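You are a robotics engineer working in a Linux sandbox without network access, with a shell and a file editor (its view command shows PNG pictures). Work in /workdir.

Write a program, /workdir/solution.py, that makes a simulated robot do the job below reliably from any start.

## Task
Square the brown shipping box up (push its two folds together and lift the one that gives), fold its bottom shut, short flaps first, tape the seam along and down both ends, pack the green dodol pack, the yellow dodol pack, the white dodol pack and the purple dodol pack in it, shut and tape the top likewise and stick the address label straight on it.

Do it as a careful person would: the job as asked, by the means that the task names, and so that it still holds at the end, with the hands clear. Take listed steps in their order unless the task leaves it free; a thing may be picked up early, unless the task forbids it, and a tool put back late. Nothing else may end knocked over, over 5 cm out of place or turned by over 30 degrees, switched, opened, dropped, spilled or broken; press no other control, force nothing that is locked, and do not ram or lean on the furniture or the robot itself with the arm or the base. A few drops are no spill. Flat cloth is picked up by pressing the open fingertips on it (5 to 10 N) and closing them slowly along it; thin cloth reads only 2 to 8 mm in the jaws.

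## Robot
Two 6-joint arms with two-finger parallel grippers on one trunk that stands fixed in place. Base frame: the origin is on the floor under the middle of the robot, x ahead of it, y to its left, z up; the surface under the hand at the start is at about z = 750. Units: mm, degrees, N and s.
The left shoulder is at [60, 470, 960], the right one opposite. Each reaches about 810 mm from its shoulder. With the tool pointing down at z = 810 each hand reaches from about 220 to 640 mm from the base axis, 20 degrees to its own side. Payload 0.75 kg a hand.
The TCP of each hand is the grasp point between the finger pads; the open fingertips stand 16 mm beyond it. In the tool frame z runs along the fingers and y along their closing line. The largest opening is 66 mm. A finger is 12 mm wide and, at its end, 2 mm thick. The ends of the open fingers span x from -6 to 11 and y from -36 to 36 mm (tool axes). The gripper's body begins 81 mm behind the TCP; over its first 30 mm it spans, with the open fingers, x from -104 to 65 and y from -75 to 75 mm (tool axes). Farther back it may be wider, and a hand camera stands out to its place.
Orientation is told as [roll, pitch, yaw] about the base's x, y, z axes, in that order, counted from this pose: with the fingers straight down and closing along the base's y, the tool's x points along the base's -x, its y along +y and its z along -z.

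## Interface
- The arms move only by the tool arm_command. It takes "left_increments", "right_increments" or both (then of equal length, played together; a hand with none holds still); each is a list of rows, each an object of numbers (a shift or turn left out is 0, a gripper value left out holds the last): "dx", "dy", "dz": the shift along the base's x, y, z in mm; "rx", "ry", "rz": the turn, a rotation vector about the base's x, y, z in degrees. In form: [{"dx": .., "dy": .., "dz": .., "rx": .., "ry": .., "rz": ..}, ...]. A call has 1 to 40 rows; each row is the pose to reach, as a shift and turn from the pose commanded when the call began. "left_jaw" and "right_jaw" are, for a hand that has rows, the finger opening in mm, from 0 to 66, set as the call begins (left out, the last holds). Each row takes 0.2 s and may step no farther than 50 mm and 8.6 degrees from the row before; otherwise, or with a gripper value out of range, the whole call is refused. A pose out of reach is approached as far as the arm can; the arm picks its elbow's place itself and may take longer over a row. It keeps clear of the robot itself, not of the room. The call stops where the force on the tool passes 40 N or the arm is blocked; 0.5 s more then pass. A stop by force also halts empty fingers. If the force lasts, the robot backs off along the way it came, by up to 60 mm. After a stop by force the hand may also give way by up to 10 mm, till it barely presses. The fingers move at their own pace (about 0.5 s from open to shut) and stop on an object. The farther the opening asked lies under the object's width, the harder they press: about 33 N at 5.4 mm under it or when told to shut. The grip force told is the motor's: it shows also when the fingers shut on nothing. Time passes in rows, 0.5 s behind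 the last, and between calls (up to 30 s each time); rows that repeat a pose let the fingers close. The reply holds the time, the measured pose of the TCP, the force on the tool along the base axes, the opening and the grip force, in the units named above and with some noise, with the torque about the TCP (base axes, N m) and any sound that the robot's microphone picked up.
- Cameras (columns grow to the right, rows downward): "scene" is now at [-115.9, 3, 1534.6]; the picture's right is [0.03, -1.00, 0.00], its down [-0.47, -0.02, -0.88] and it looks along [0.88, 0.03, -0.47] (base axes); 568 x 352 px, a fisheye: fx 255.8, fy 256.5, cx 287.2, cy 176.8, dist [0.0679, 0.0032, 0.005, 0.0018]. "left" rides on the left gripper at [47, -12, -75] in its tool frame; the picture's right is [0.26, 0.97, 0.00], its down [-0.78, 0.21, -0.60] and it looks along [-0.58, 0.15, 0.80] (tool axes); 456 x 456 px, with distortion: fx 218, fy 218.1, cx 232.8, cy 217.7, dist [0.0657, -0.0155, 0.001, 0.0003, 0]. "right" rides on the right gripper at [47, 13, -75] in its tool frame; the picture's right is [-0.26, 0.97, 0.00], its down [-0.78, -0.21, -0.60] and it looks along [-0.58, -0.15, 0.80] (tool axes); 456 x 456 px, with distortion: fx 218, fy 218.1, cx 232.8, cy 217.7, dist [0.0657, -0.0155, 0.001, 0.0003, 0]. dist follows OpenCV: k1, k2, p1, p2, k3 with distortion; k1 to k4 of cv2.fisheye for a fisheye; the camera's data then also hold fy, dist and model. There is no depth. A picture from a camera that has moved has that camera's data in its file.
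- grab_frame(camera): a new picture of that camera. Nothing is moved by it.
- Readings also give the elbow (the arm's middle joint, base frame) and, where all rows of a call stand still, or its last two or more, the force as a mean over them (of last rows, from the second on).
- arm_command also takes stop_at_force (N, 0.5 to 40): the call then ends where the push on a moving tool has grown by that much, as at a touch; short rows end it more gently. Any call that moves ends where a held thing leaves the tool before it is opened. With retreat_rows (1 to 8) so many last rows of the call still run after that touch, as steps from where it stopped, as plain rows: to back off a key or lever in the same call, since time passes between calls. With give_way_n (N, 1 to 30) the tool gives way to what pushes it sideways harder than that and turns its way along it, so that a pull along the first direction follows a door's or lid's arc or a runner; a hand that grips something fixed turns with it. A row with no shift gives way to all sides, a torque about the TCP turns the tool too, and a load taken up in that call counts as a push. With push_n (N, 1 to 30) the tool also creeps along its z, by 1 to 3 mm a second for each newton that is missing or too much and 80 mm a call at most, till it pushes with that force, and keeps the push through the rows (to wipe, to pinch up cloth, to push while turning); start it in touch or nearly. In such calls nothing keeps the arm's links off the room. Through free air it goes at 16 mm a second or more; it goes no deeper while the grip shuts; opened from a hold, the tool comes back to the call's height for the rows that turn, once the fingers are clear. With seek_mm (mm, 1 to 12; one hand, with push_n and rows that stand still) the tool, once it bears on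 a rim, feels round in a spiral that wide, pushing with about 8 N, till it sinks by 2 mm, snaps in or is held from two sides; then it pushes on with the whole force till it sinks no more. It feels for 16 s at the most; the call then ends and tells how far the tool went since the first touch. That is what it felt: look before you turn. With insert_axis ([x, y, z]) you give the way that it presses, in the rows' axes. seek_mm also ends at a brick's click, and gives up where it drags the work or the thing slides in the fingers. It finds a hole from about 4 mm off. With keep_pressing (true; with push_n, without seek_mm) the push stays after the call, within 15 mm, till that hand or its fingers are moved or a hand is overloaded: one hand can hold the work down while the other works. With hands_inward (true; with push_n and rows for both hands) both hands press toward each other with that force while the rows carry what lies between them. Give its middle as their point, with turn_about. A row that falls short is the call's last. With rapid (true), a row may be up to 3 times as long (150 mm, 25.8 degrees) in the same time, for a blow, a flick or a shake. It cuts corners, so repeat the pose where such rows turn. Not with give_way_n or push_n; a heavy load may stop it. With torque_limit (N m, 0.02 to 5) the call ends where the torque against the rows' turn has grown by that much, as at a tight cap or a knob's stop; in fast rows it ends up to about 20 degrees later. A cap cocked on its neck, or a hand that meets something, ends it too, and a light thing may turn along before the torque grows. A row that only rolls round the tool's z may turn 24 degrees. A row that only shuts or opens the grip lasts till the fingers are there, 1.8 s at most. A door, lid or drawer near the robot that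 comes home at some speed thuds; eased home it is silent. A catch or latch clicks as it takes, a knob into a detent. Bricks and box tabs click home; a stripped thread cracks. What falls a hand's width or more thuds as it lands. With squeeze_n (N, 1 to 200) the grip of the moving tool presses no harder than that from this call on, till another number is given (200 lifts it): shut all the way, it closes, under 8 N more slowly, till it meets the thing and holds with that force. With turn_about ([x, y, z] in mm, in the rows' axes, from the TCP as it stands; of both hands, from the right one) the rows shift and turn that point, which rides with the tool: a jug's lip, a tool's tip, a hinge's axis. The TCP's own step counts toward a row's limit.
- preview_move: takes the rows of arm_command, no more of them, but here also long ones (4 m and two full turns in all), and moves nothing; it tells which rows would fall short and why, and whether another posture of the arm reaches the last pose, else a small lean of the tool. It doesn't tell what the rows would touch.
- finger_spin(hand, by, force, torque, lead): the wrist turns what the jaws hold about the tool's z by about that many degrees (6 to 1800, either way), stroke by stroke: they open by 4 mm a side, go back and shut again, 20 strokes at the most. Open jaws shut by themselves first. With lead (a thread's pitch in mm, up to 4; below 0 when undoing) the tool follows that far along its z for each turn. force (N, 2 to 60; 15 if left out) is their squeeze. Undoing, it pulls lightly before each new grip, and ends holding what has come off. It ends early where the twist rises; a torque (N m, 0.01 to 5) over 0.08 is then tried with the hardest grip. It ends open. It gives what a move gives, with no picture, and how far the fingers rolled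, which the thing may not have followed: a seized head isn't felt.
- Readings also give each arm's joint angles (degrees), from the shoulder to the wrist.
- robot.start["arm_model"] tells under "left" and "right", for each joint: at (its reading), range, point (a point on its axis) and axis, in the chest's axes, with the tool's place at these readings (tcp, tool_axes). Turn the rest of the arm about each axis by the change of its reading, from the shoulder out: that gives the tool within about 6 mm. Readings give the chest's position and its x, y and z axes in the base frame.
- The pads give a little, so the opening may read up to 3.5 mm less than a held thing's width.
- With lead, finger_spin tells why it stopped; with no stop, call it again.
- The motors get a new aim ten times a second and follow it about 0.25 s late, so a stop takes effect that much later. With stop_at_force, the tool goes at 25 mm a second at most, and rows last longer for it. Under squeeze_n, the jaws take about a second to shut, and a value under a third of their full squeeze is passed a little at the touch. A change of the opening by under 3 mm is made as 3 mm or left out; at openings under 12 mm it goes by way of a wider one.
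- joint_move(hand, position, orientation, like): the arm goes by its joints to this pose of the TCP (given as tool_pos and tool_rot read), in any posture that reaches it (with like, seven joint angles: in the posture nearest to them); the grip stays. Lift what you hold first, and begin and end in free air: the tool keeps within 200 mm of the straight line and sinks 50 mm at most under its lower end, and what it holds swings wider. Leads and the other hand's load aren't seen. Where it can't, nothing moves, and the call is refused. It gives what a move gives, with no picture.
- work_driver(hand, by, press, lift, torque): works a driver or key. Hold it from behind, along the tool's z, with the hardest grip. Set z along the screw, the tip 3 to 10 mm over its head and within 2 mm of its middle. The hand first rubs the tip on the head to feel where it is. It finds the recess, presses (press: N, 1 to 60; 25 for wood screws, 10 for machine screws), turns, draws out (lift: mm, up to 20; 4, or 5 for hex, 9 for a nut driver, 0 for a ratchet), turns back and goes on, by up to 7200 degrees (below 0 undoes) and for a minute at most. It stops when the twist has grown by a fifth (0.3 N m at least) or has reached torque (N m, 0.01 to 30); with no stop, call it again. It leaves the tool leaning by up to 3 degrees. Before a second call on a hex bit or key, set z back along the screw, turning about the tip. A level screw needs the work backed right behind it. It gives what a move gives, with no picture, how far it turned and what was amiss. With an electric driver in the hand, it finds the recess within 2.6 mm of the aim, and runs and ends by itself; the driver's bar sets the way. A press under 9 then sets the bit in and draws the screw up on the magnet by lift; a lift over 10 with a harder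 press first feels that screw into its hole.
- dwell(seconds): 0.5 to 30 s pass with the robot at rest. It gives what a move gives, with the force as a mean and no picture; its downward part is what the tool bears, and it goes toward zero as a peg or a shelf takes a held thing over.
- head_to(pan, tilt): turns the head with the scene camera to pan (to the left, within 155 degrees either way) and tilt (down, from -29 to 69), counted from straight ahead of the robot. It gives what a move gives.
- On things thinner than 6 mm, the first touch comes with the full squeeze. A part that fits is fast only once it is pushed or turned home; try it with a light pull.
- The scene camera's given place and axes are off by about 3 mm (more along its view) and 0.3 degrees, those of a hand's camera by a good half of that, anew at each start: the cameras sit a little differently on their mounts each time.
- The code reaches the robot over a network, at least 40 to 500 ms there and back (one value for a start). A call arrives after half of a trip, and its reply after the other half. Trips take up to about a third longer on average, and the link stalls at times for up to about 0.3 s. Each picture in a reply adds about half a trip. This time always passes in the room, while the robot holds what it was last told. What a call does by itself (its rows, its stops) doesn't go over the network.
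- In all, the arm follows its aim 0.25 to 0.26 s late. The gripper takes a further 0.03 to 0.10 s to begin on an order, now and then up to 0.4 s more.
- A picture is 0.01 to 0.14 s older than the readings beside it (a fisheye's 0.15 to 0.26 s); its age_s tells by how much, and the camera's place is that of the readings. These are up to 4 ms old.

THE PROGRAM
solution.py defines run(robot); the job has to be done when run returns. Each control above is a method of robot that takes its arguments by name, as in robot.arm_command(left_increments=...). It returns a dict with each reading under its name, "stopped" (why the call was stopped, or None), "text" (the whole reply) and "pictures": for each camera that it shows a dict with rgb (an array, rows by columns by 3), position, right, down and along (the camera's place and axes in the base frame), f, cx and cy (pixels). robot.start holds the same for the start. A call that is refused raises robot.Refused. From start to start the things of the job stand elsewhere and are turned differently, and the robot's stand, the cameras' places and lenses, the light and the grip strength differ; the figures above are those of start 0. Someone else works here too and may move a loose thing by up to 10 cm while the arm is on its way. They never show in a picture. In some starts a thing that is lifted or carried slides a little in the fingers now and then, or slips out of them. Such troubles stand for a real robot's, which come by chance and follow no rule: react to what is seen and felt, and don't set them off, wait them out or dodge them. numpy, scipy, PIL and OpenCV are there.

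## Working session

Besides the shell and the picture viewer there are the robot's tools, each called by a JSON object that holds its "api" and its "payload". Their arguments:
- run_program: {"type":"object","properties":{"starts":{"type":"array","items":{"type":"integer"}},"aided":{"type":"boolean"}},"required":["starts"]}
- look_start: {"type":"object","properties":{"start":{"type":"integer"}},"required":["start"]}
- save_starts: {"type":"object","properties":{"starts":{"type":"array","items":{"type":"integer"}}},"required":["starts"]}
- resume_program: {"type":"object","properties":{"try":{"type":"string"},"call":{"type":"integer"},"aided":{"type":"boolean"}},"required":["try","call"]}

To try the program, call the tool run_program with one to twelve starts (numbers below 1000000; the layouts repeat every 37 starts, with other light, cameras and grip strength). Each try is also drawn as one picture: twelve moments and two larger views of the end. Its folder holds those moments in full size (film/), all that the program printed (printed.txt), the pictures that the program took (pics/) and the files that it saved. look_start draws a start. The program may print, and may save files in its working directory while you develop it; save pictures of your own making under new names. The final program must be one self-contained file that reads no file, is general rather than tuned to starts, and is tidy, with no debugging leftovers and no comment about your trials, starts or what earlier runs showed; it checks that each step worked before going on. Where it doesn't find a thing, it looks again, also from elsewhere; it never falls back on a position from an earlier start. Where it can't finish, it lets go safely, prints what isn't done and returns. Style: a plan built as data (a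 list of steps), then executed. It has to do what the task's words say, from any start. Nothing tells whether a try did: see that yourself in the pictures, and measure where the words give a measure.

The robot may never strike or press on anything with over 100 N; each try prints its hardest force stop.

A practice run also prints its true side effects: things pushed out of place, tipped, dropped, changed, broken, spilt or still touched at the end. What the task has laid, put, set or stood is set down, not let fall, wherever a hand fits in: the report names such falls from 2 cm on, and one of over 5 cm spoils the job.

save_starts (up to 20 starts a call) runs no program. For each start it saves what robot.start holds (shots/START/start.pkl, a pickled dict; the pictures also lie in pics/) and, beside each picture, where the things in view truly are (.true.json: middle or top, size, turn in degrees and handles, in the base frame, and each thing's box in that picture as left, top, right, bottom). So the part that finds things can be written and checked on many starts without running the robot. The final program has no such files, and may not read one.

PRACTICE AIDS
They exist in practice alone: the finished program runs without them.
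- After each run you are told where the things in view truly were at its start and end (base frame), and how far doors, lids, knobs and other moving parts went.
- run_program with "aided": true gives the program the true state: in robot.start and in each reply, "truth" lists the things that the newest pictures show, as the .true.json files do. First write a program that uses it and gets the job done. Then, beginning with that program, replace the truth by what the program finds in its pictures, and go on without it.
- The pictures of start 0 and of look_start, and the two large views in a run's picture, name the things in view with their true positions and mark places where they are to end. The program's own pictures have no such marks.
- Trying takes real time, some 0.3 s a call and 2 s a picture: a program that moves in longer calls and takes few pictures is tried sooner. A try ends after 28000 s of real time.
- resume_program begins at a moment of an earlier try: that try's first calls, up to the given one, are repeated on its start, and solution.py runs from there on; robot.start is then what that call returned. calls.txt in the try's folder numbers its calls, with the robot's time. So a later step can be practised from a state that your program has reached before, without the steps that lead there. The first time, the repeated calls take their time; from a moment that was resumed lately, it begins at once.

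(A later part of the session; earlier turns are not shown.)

```bash
cd /workdir; ls; wc -l prog/*
```

```text
__pycache__
at.py
bd.sh
dev.py
dry.py
ed.py
exp
mk.sh
mont.py
old
pics
prog
runs
shots
solution.py
src
start0
tables.json
tables0.json
v
    17 prog/00_head.py
   251 prog/10_geometry.py
   198 prog/20_shapes.py
   238 prog/30_arms.py
   273 prog/40_view.py
   270 prog/50_world.py
   370 prog/60_paths.py
   137 prog/70_room.py
   373 prog/80_steps.py
    45 prog/90_run.py
    99 prog/95_debug.py
    47 prog/96_devrun.py
  2318 total
```

```bash
cd /workdir; cat prog/00_head* prog/10_* prog/20_*
```

```text
"""Squares a flat shipping box up, shuts and tapes its bottom, packs it, shuts and tapes its top and labels it."""

import contextlib
import functools
import itertools
import math
import re

import cv2
import numpy as np
from scipy.spatial.transform import Rotation


class Failed(Exception):
    """A step did not work."""


# ---------------------------------------------------------------- geometry (mm, degrees)

X, Y, UP = np.eye(3)
SIDE = {"left": 1.0, "right": -1.0}
OTHER = {"left": "right", "right": "left"}


def vec(*v):
    return np.array(v, float)


def norm(v):
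    return math.sqrt(np.dot(v, v))


def unit(v):
    return np.asarray(v, float) / norm(v)


def sin(degrees):
    return math.sin(math.radians(degrees))


def cos(degrees):
    return math.cos(math.radians(degrees))


def atan(y, x):
    return math.degrees(math.atan2(y, x))


def acos(x):
    return math.degrees(math.acos(max(-1.0, min(1.0, x))))


def wrap(degrees, period=360.0):
    return (degrees + period / 2) % period - period / 2


def cross(a, b):
    return vec(a[1] * b[2] - a[2] * b[1], a[2] * b[0] - a[0] * b[2], a[0] * b[1] - a[1] * b[0])


def from_rotvec(v):
    return cv2.Rodrigues(np.radians(np.asarray(v, float)))[0]


def rotvec(R):
    return np.degrees(cv2.Rodrigues(np.ascontiguousarray(R))[0].ravel())


def rot(axis, degrees):
    return from_rotvec(unit(axis) * degrees)


def pose(R=None, p=None):
    T = np.eye(4)
    if R is not None:
        T[:3, :3] = R
    if p is not None:
        T[:3, 3] = p
    return T


def level(x, y, z, yaw):
    return pose(rot(UP, yaw), (x, y, z))


def small_move(p):
    """The pose of three turns and three shifts."""
    return pose(from_rotvec(p[:3]), p[3:6])


def yaw_of(T):
    return atan(T[1, 0], T[0, 0])


def inv(T):
    return pose(T[:3, :3].T, -T[:3, :3].T @ T[:3, 3])


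def apply(T, points):
    return np.asarray(points, float) @ T[:3, :3].T + T[:3, 3]


def shifted(T, d):
    return pose(T[:3, :3], T[:3, 3] + d)


def raised(T, height):
    return shifted(T, UP * height)


def backed(T, distance):
    return shifted(T, -distance * T[:3, 2])


def blend(A, B, t):
    R = from_rotvec(t * rotvec(B[:3, :3] @ A[:3, :3].T)) @ A[:3, :3]
    return pose(R, A[:3, 3] + t * (B[:3, 3] - A[:3, 3]))


def gap(A, B):
    """Distance and angle between two poses."""
    return norm(A[:3, 3] - B[:3, 3]), acos(((A[:3, :3] * B[:3, :3]).sum() - 1) / 2)


def lean(bearing, tilt):
    """The direction that leans from straight down toward a bearing."""
    return vec(cos(bearing) * sin(tilt), sin(bearing) * sin(tilt), -cos(tilt))


def tool_axes(along, closing):
    """Axes of a tool whose fingers point `along` and close as nearly as can be along `closing`."""
    z = unit(along)
    y = unit(closing - z * np.dot(closing, z))
    return np.column_stack([cross(y, z), y, z])


def touching(R, point, part):
    """The tool pose with axes R that has its point `part` on `point`."""
    return pose(R, point - R @ np.asarray(part, float))


def pushing(place):
    """A place on a path is a pose, or a pose and the force to push with there."""
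    return place if isinstance(place, tuple) else (place, np.zeros(3))


def spaced(starts, paths, step, turn):
    """The paths of one or two hands cut into rows of pose and push that keep in step with each other."""
    rows, at = {h: [] for h in paths}, {h: pushing(place) for h, place in starts.items()}
    for i in range(max(map(len, paths.values()))):
        to = {h: pushing(p[min(i, len(p) - 1)]) for h, p in paths.items()}
        n = math.ceil(max(max(*np.divide(gap(at[h][0], to[h][0]), (step, turn)), norm(at[h][1] - to[h][1]) / 3, 1)
                          for h in paths))
        for h in paths:
            rows[h] += [(blend(at[h][0], to[h][0], k / n), at[h][1] + k / n * (to[h][1] - at[h][1]))
                        for k in range(1, n + 1)]
        at = to
    return rows


def whole(path):
    """A path is a dict of named legs, each a list of places."""
    return [place for leg in path.values() for place in leg]


def along(path, step=30.0, turn=7.0):
    """Closely spaced poses of one path."""
    poses = [pushing(place)[0] for place in path]
    return [T for T, _ in spaced({0: poses[0]}, {0: poses}, step, turn)[0]]


# ---------------------------------------------------------------- arm kinematics

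UPPER_ARM, UPPER_ARM_BEND, FOREARM, HAND_LENGTH = 305.9, 11.31, 300.0, 199.8
JOINT_LOW = vec(-175, -104, 22, -175, -105, -175)
JOINT_HIGH = vec(175, 70, 178, 175, 126, 175)
TOOL_DOWN = np.diag([-1.0, 1.0, -1.0])


def turn_zy(a, b):
    """A turn about z, then one about the turned y."""
    ca, sa, cb, sb = cos(a), sin(a), cos(b), sin(b)
    return np.array([[ca * cb, -sa, ca * sb], [sa * cb, ca, sa * sb], [-sb, 0, cb]])


def joint_margin(q):
    return float(min((q - JOINT_LOW).min(), (JOINT_HIGH - q).min()))


class Chain:
    """The links and the six joints of an arm."""

    def __init__(self, hand):
        self.hand, self.sign, self.shoulder = hand, -SIDE[hand], vec(59.7, 470 * SIDE[hand], 960)

    def forward(self, q):
        """Tool pose, elbow and wrist."""
        s = self.sign
        elbow = self.shoulder + turn_zy(s * q[0], q[1] + UPPER_ARM_BEND)[:, 2] * UPPER_ARM
        R = turn_zy(s * q[0], q[1] + q[2])
        wrist = elbow + R[:, 2] * FOREARM
        R = R @ turn_zy(s * q[3], q[4]) @ turn_zy(s * q[5], 0)
        return pose(R, wrist + R[:, 2] * HAND_LENGTH), elbow, wrist

    def tool(self, q):
        return self.forward(q)[0]

    def postures(self, T):
        """Both wrist postures for a tool pose, within the joints' ranges or not; none if it is too far."""
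        s, w = self.sign, T[:3, 3] - T[:3, 2] * HAND_LENGTH - self.shoulder
        d = norm(w)
        if not 60 < d < UPPER_ARM + FOREARM:
            return []
        swing = atan(w[1], w[0])
        q1 = acos(w[2] / d) - acos((UPPER_ARM ** 2 + d * d - FOREARM ** 2) / (2 * UPPER_ARM * d)) - UPPER_ARM_BEND
        q2 = 180 - acos((UPPER_ARM ** 2 + FOREARM ** 2 - d * d) / (2 * UPPER_ARM * FOREARM)) + UPPER_ARM_BEND
        M = turn_zy(swing, q1 + q2).T @ T[:3, :3]
        a, b, c = atan(M[1, 2], M[0, 2]), acos(M[2, 2]), atan(M[2, 1], -M[2, 0])
        return [vec(s * swing, q1, q2, s * a, b, s * c),
                vec(s * swing, q1, q2, s * wrap(a + 180), -b, s * wrap(c + 180))]

    def nearest(self, T, like):
        return min(self.postures(T), key=lambda q: np.abs(wrap(q - like))[3:].sum(), default=None)

    def follow(self, poses, q, margin=1.5):
        """Joint angles along closely spaced poses from the posture q on; None where the arm cannot follow."""
        course = []
        for T in poses:
            last, q = q, self.nearest(T, q)
            if q is None or joint_margin(q) < margin or np.abs(q - last).max() > 45:
                return None
            course.append(q)
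        return course

    def courses(self, path, margin=3.0):
        """The ways in which the joints can take the tool along a path."""
        if not all(self.postures(pushing(place)[0]) for place in path):
            return []
        poses = along(path)
        return [course for q in self.postures(poses[0]) for course in [self.follow(poses, q, margin)] if course]

    def torques(self, q, load, push, tip):
        """What each joint bears (N m) with a held `load` (kg, middle) while the tool's point `tip` pushes."""
        T, elbow, wrist = self.forward(q)
        s, shoulder = self.sign, self.shoulder
        pitch, forearm = rot(UP, s * q[0])[:, 1], unit(wrist - elbow)
        axes = np.array([s * UP, pitch, pitch, s * forearm, rot(forearm, s * q[3]) @ pitch, s * T[:3, 2]])
        origins = np.array([shoulder, shoulder, elbow, wrist, wrist, wrist])
        torques, weight = np.zeros(6), -9.81 * UP
        for force, at, joints in ((0.8 * weight, shoulder + 0.75 * (elbow - shoulder), 2),
                                  (0.75 * weight, elbow + 0.55 * (wrist - elbow), 3),
                                  (0.9 * weight, apply(T, (-8, 0, -120)), 6),
                                  (load[0] * weight, apply(T, load[1]), 6), (-push, apply(T, tip), 6)):
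            torques[:joints] += (axes[:joints] * np.cross((at - origins[:joints]) / 1000, force)).sum(1)
        return torques

    def clearance(self, course, points, obstacles, needed=-math.inf):
        """How near the points of the hand, and the forearm, come to the obstacles; gives up once below `needed`."""
        least = math.inf
        for q in course:
            T, elbow, wrist = self.forward(q)
            least = min(least, obstacles.clearance(apply(T, points)),
                        obstacles.clearance(np.linspace(elbow, wrist, 12), 90) - 32)
            if least < needed:
                break
        return least


# ---------------------------------------------------------------- shapes of the things and of the robot

class Solids:
    """Blocks and cylinders (round about their own z), each with middle, axes, half sizes and colour."""

    def __init__(self, middles, axes, sizes, colours, rounds=None):
        self.middles, self.axes = np.reshape(middles, (-1, 3)), np.reshape(axes, (-1, 3, 3))
        self.sizes, self.colours = np.reshape(sizes, (-1, 3)), list(colours)
        self.rounds = np.zeros(len(self.colours), bool) if rounds is None else np.array(rounds, bool)

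    def __add__(self, other):
        return Solids(np.r_[self.middles, other.middles], np.r_[self.axes, other.axes], np.r_[self.sizes, other.sizes],
                      self.colours + other.colours, np.r_[self.rounds, other.rounds])

    def __getitem__(self, index):
        return Solids(self.middles[index], self.axes[index], self.sizes[index], np.array(self.colours)[index],
                      self.rounds[index])

    def at(self, T):
        return Solids(apply(T, self.middles), T[:3, :3] @ self.axes, self.sizes, self.colours, self.rounds)

    def grown(self, by):
        return Solids(self.middles, self.axes, self.sizes + by, self.colours, self.rounds)

    def place(self, index, local):
        """Points given as fractions of the half sizes of the solids `index`."""
        return self.middles[index] + np.einsum("nij,nj->ni", self.axes[index], local * self.sizes[index])

    def points(self, pitch=16.0):
        """Points all over the surfaces."""
        index, local = [], []
        for i, size in enumerate(self.sizes):
            grid = np.array(list(itertools.product(*(np.linspace(-1, 1, math.ceil(2 * s / pitch) + 1) for s in size))))
            grid = grid[np.abs(grid).max(1) == 1]
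            if self.rounds[i]:
                grid[:, :2] /= np.maximum(np.hypot(grid[:, 0], grid[:, 1]), 1)[:, None]
            index += [i] * len(grid)
            local.append(grid)
        return self.place(index, np.concatenate(local))

    def distance(self, points):
        """From each point to the nearest solid; below zero inside."""
        local = np.abs((points - self.middles[:, None]) @ self.axes)
        local[self.rounds, :, 0] = np.hypot(local[self.rounds, :, 0], local[self.rounds, :, 1])
        local[self.rounds, :, 1] = 0
        d = local - self.sizes[:, None]
        return (np.sqrt((np.maximum(d, 0) ** 2).sum(-1)) + np.minimum(d.max(-1), 0)).min(0, initial=np.inf)

    def clearance(self, points, enough=60.0):
        """The least distance of any of the points, counted up to `enough`."""
        low, high = points.min(0) - enough, points.max(0) + enough
        extent = np.einsum("pij,pj->pi", np.abs(self.axes), self.sizes)
        near = ((self.middles + extent > low) & (self.middles - extent < high)).all(1)
        return min(enough, self[near].distance(points).min()) if near.any() else enough

    def hits(self, origin, rays):
        """How far each ray goes till it meets each solid (rays by solids); infinite where it misses."""
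        o = ((origin - self.middles)[:, None] @ self.axes)
        d = rays @ self.axes
        d[np.abs(d) < 1e-9] = 1e-9
        a, b = (-self.sizes[:, None] - o) / d, (self.sizes[:, None] - o) / d
        near, far = np.minimum(a, b).max(-1), np.maximum(a, b).min(-1)
        for i in np.flatnonzero(self.rounds):
            slope, half = (d[i, :, :2] ** 2).sum(1), d[i, :, :2] @ o[i, 0, :2]
            root = half ** 2 - slope * (o[i, 0, :2] @ o[i, 0, :2] - self.sizes[i, 0] ** 2)
            near[i] = np.where(root > 0, np.maximum(near[i], (-half - np.sqrt(np.abs(root))) / slope), np.inf)
            far[i] = np.minimum(far[i], (-half + np.sqrt(np.abs(root))) / slope)
        return np.where((near <= far) & (near > 0), near, np.inf).T


def block(colour, low, high):
    return Solids(np.add(low, high) / 2, np.eye(3), np.subtract(high, low) / 2, [colour])


def cylinder(colour, x, y, radius, low, high):
    return Solids((x, y, (low + high) / 2), np.eye(3), (radius, radius, (high - low) / 2), [colour], [True])


def link(start, end, radius):
    axes = tool_axes(end - start, cross(end - start, vec(0.01, 0.02, 1)))
    return Solids((start + end) / 2, axes, (radius, radius, norm(end - start) / 2 + radius / 2), ["robot"], [True])


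NOTHING = Solids([], [], [], [])
BENCH_Z, DECK_Z = 750.0, 834.0
BENCH = block("bench", (220, -1500, 700), (1200, 900, BENCH_Z))
STAND = (block("deck", (-300, -620, 700), (180, 620, DECK_Z)) + block("robot", (-300, -60, 700), (-190, 60, 1600))
         + cylinder("robot", 60, 470, 65, 800, 1000) + cylinder("robot", 60, -470, 65, 800, 1000))

# The hand, in the tool's frame. Its fingers taper to a thin tip.
TIP = vec(3.5, 0, 16)
HAND_BODY = (block("robot", (-30, -75, -105), (15, 75, -75)) + block("robot", (30, -34, -97), (65, 34, -68))
             + block("robot", (-104, -25, -140), (-40, 25, -81)) + block("robot", (-40, -35, -215), (35, 35, -105)))
HAND_BODY_POINTS = HAND_BODY.points()
FINGER_LEVELS = (16, 8, 0, -10, -20, -30, -42, -55, -68)
CAMERA_IN_TOOL = {hand: pose(tool_axes(vec(-0.58, 0.15 * s, 0.8), vec(-0.78, 0.21 * s, -0.6)), (47, -12.5 * s, -75))
                  for hand, s in SIDE.items()}


def finger_section(z):
    """Least x, greatest x and thickness of a finger at this z of the tool."""
    return (np.interp(-z, (-16, 52), (-4, -32)), np.interp(-z, (-16, 52), (11, 31)),
            np.interp(-z, (-16, 30, 55), (2, 20, 25)))


def hand_points(opening):
    fingers = [(x, s * (opening / 2 + y), z) for z in FINGER_LEVELS for low, high, thick in [finger_section(z)]
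               for x in np.linspace(low, high, 2 if z > 0 else 4) for y in (0, thick) for s in (-1, 1)]
    return np.r_[fingers, HAND_BODY_POINTS]


def hand_solids(opening):
    solids = HAND_BODY
    for outer, inner in zip(FINGER_LEVELS, FINGER_LEVELS[1:]):
        low, high, thick = finger_section(inner)
        solids = (solids + block("robot", (low, opening / 2, inner), (high, opening / 2 + thick, outer))
                  + block("robot", (low, -opening / 2 - thick, inner), (high, -opening / 2, outer)))
    return solids


# The box: four walls and eight flaps. Standing, its x runs along the seam, away from the robot.
LENGTH, WIDTH, BOARD, FLAP, SLOT = 220.0, 160.0, 3.5, 81.0, 3.0
RIGHT, NEAR, LEFT, FAR = range(4)
HALF_HEIGHT, OUTWARD = vec(48, 44, 48, 44), np.array([-Y, -X, Y, X])
OPEN, SHUT = np.zeros(4), np.full(4, 90.0)


def box_solids(square, lower, upper):
    """The box about its middle. `square` is 90 once it is squared up; a flap is at 0 in line with its wall."""
    across, outward = vec(-cos(square), sin(square), 0), vec(sin(square), cos(square), 0)
    normal = np.array([-Y, -outward, Y, outward])
    middle = np.array([-across * WIDTH, -X * LENGTH, across * WIDTH, X * LENGTH]) / 2 + normal * BOARD / 2
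    lengthwise, up = np.array([X, across, X, across]), np.tile(UP, (4, 1))
    half, thin = vec(LENGTH, WIDTH, LENGTH, WIDTH) / 2, np.full(4, BOARD / 2)
    middles, axes, sizes = [middle], [np.stack([lengthwise, up, normal], -1)], [np.c_[half, HALF_HEIGHT, thin]]
    for flaps, sign in ((lower, -1), (upper, 1)):
        t = np.radians(flaps)[:, None]
        out, face = sign * up * np.cos(t) - normal * np.sin(t), normal * np.cos(t) + sign * up * np.sin(t)
        middles.append(middle + sign * up * HALF_HEIGHT[:, None] + out * FLAP / 2 + (face - normal) * BOARD / 2)
        axes.append(np.stack([lengthwise, out, face], -1))
        sizes.append(np.c_[half - SLOT, np.full(4, FLAP / 2), thin])
    return Solids(np.concatenate(middles), np.concatenate(axes), np.concatenate(sizes), ["card"] * 12)


class Box:
    """The box's stance ("lying", "bottom up" or "upright"), its place on the bench and how it is folded.

    Lying, the x of its place runs from the left fold to the right one; standing, `flaps` are the upper ones.
    """

    def __init__(self, stance, place, square=90.0, flaps=OPEN):
        self.stance, self.place, self.square, self.flaps = stance, place, square, np.array(flaps, float)

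    def but(self, **changes):
        return Box(**dict(vars(self), **changes))

    @property
    def frame(self):
        """Its middle in the frame of its place."""
        if self.stance == "lying":
            return pose(np.column_stack([-X, UP, Y]), UP * (BOARD + WIDTH / 2 * sin(self.square)))
        return pose(None, UP * (HALF_HEIGHT[0] + (FLAP if self.stance == "bottom up" else 2)))

    @property
    def middle(self):
        return self.place @ self.frame

    @property
    def lid(self):
        """The middle of the upper face, once that is shut."""
        return raised(self.middle, HALF_HEIGHT[0] + BOARD)

    def body(self):
        return box_solids(self.square, SHUT if self.stance == "upright" else OPEN, self.flaps)

    def shape(self):
        return self.body().at(self.frame)

    def solids(self):
        return self.body().at(self.middle)


# A pack, the feeder and the gun have their frames on the bench under their middles; x is along the long side of a
# pack, into the feeder from its label's side, and toward the gun's roller.
PACK_SIZE = vec(85, 48, 36)
PACK_COLOURS = ("green", "yellow", "white", "purple")
FEEDER = block("slate", (-59, -60, 0), (59, 60, 74.5))
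LABEL = block("white", (-45, -30, -0.2), (45, 30, 0.2))
LABEL_ON_FEEDER = pose(None, (-37, 0, 75))
GUN = (cylinder("red", 35.5, 8, 36, 5, 55) + cylinder("tape", 35.5, 8, 54.5, 5, 53)
       + block("red", (-153, -28.8, 11), (-22, -7.2, 47)) + cylinder("black", 141, -50, 11, 4, 55)
       + block("steel", (-38, -38, 0), (130, 0, 3)) + block("steel", (85, -38, 0), (130, -22, 53)))
ROLLER = vec(141, -50, 29)
SHAPES = {colour: block(colour, PACK_SIZE * (-0.5, -0.5, 0), PACK_SIZE * (0.5, 0.5, 1)) for colour in PACK_COLOURS}
SHAPES.update(feeder=FEEDER + LABEL.at(LABEL_ON_FEEDER), gun=GUN, label=LABEL)
MASSES = dict(dict.fromkeys(PACK_COLOURS, 0.15), gun=0.4)
```

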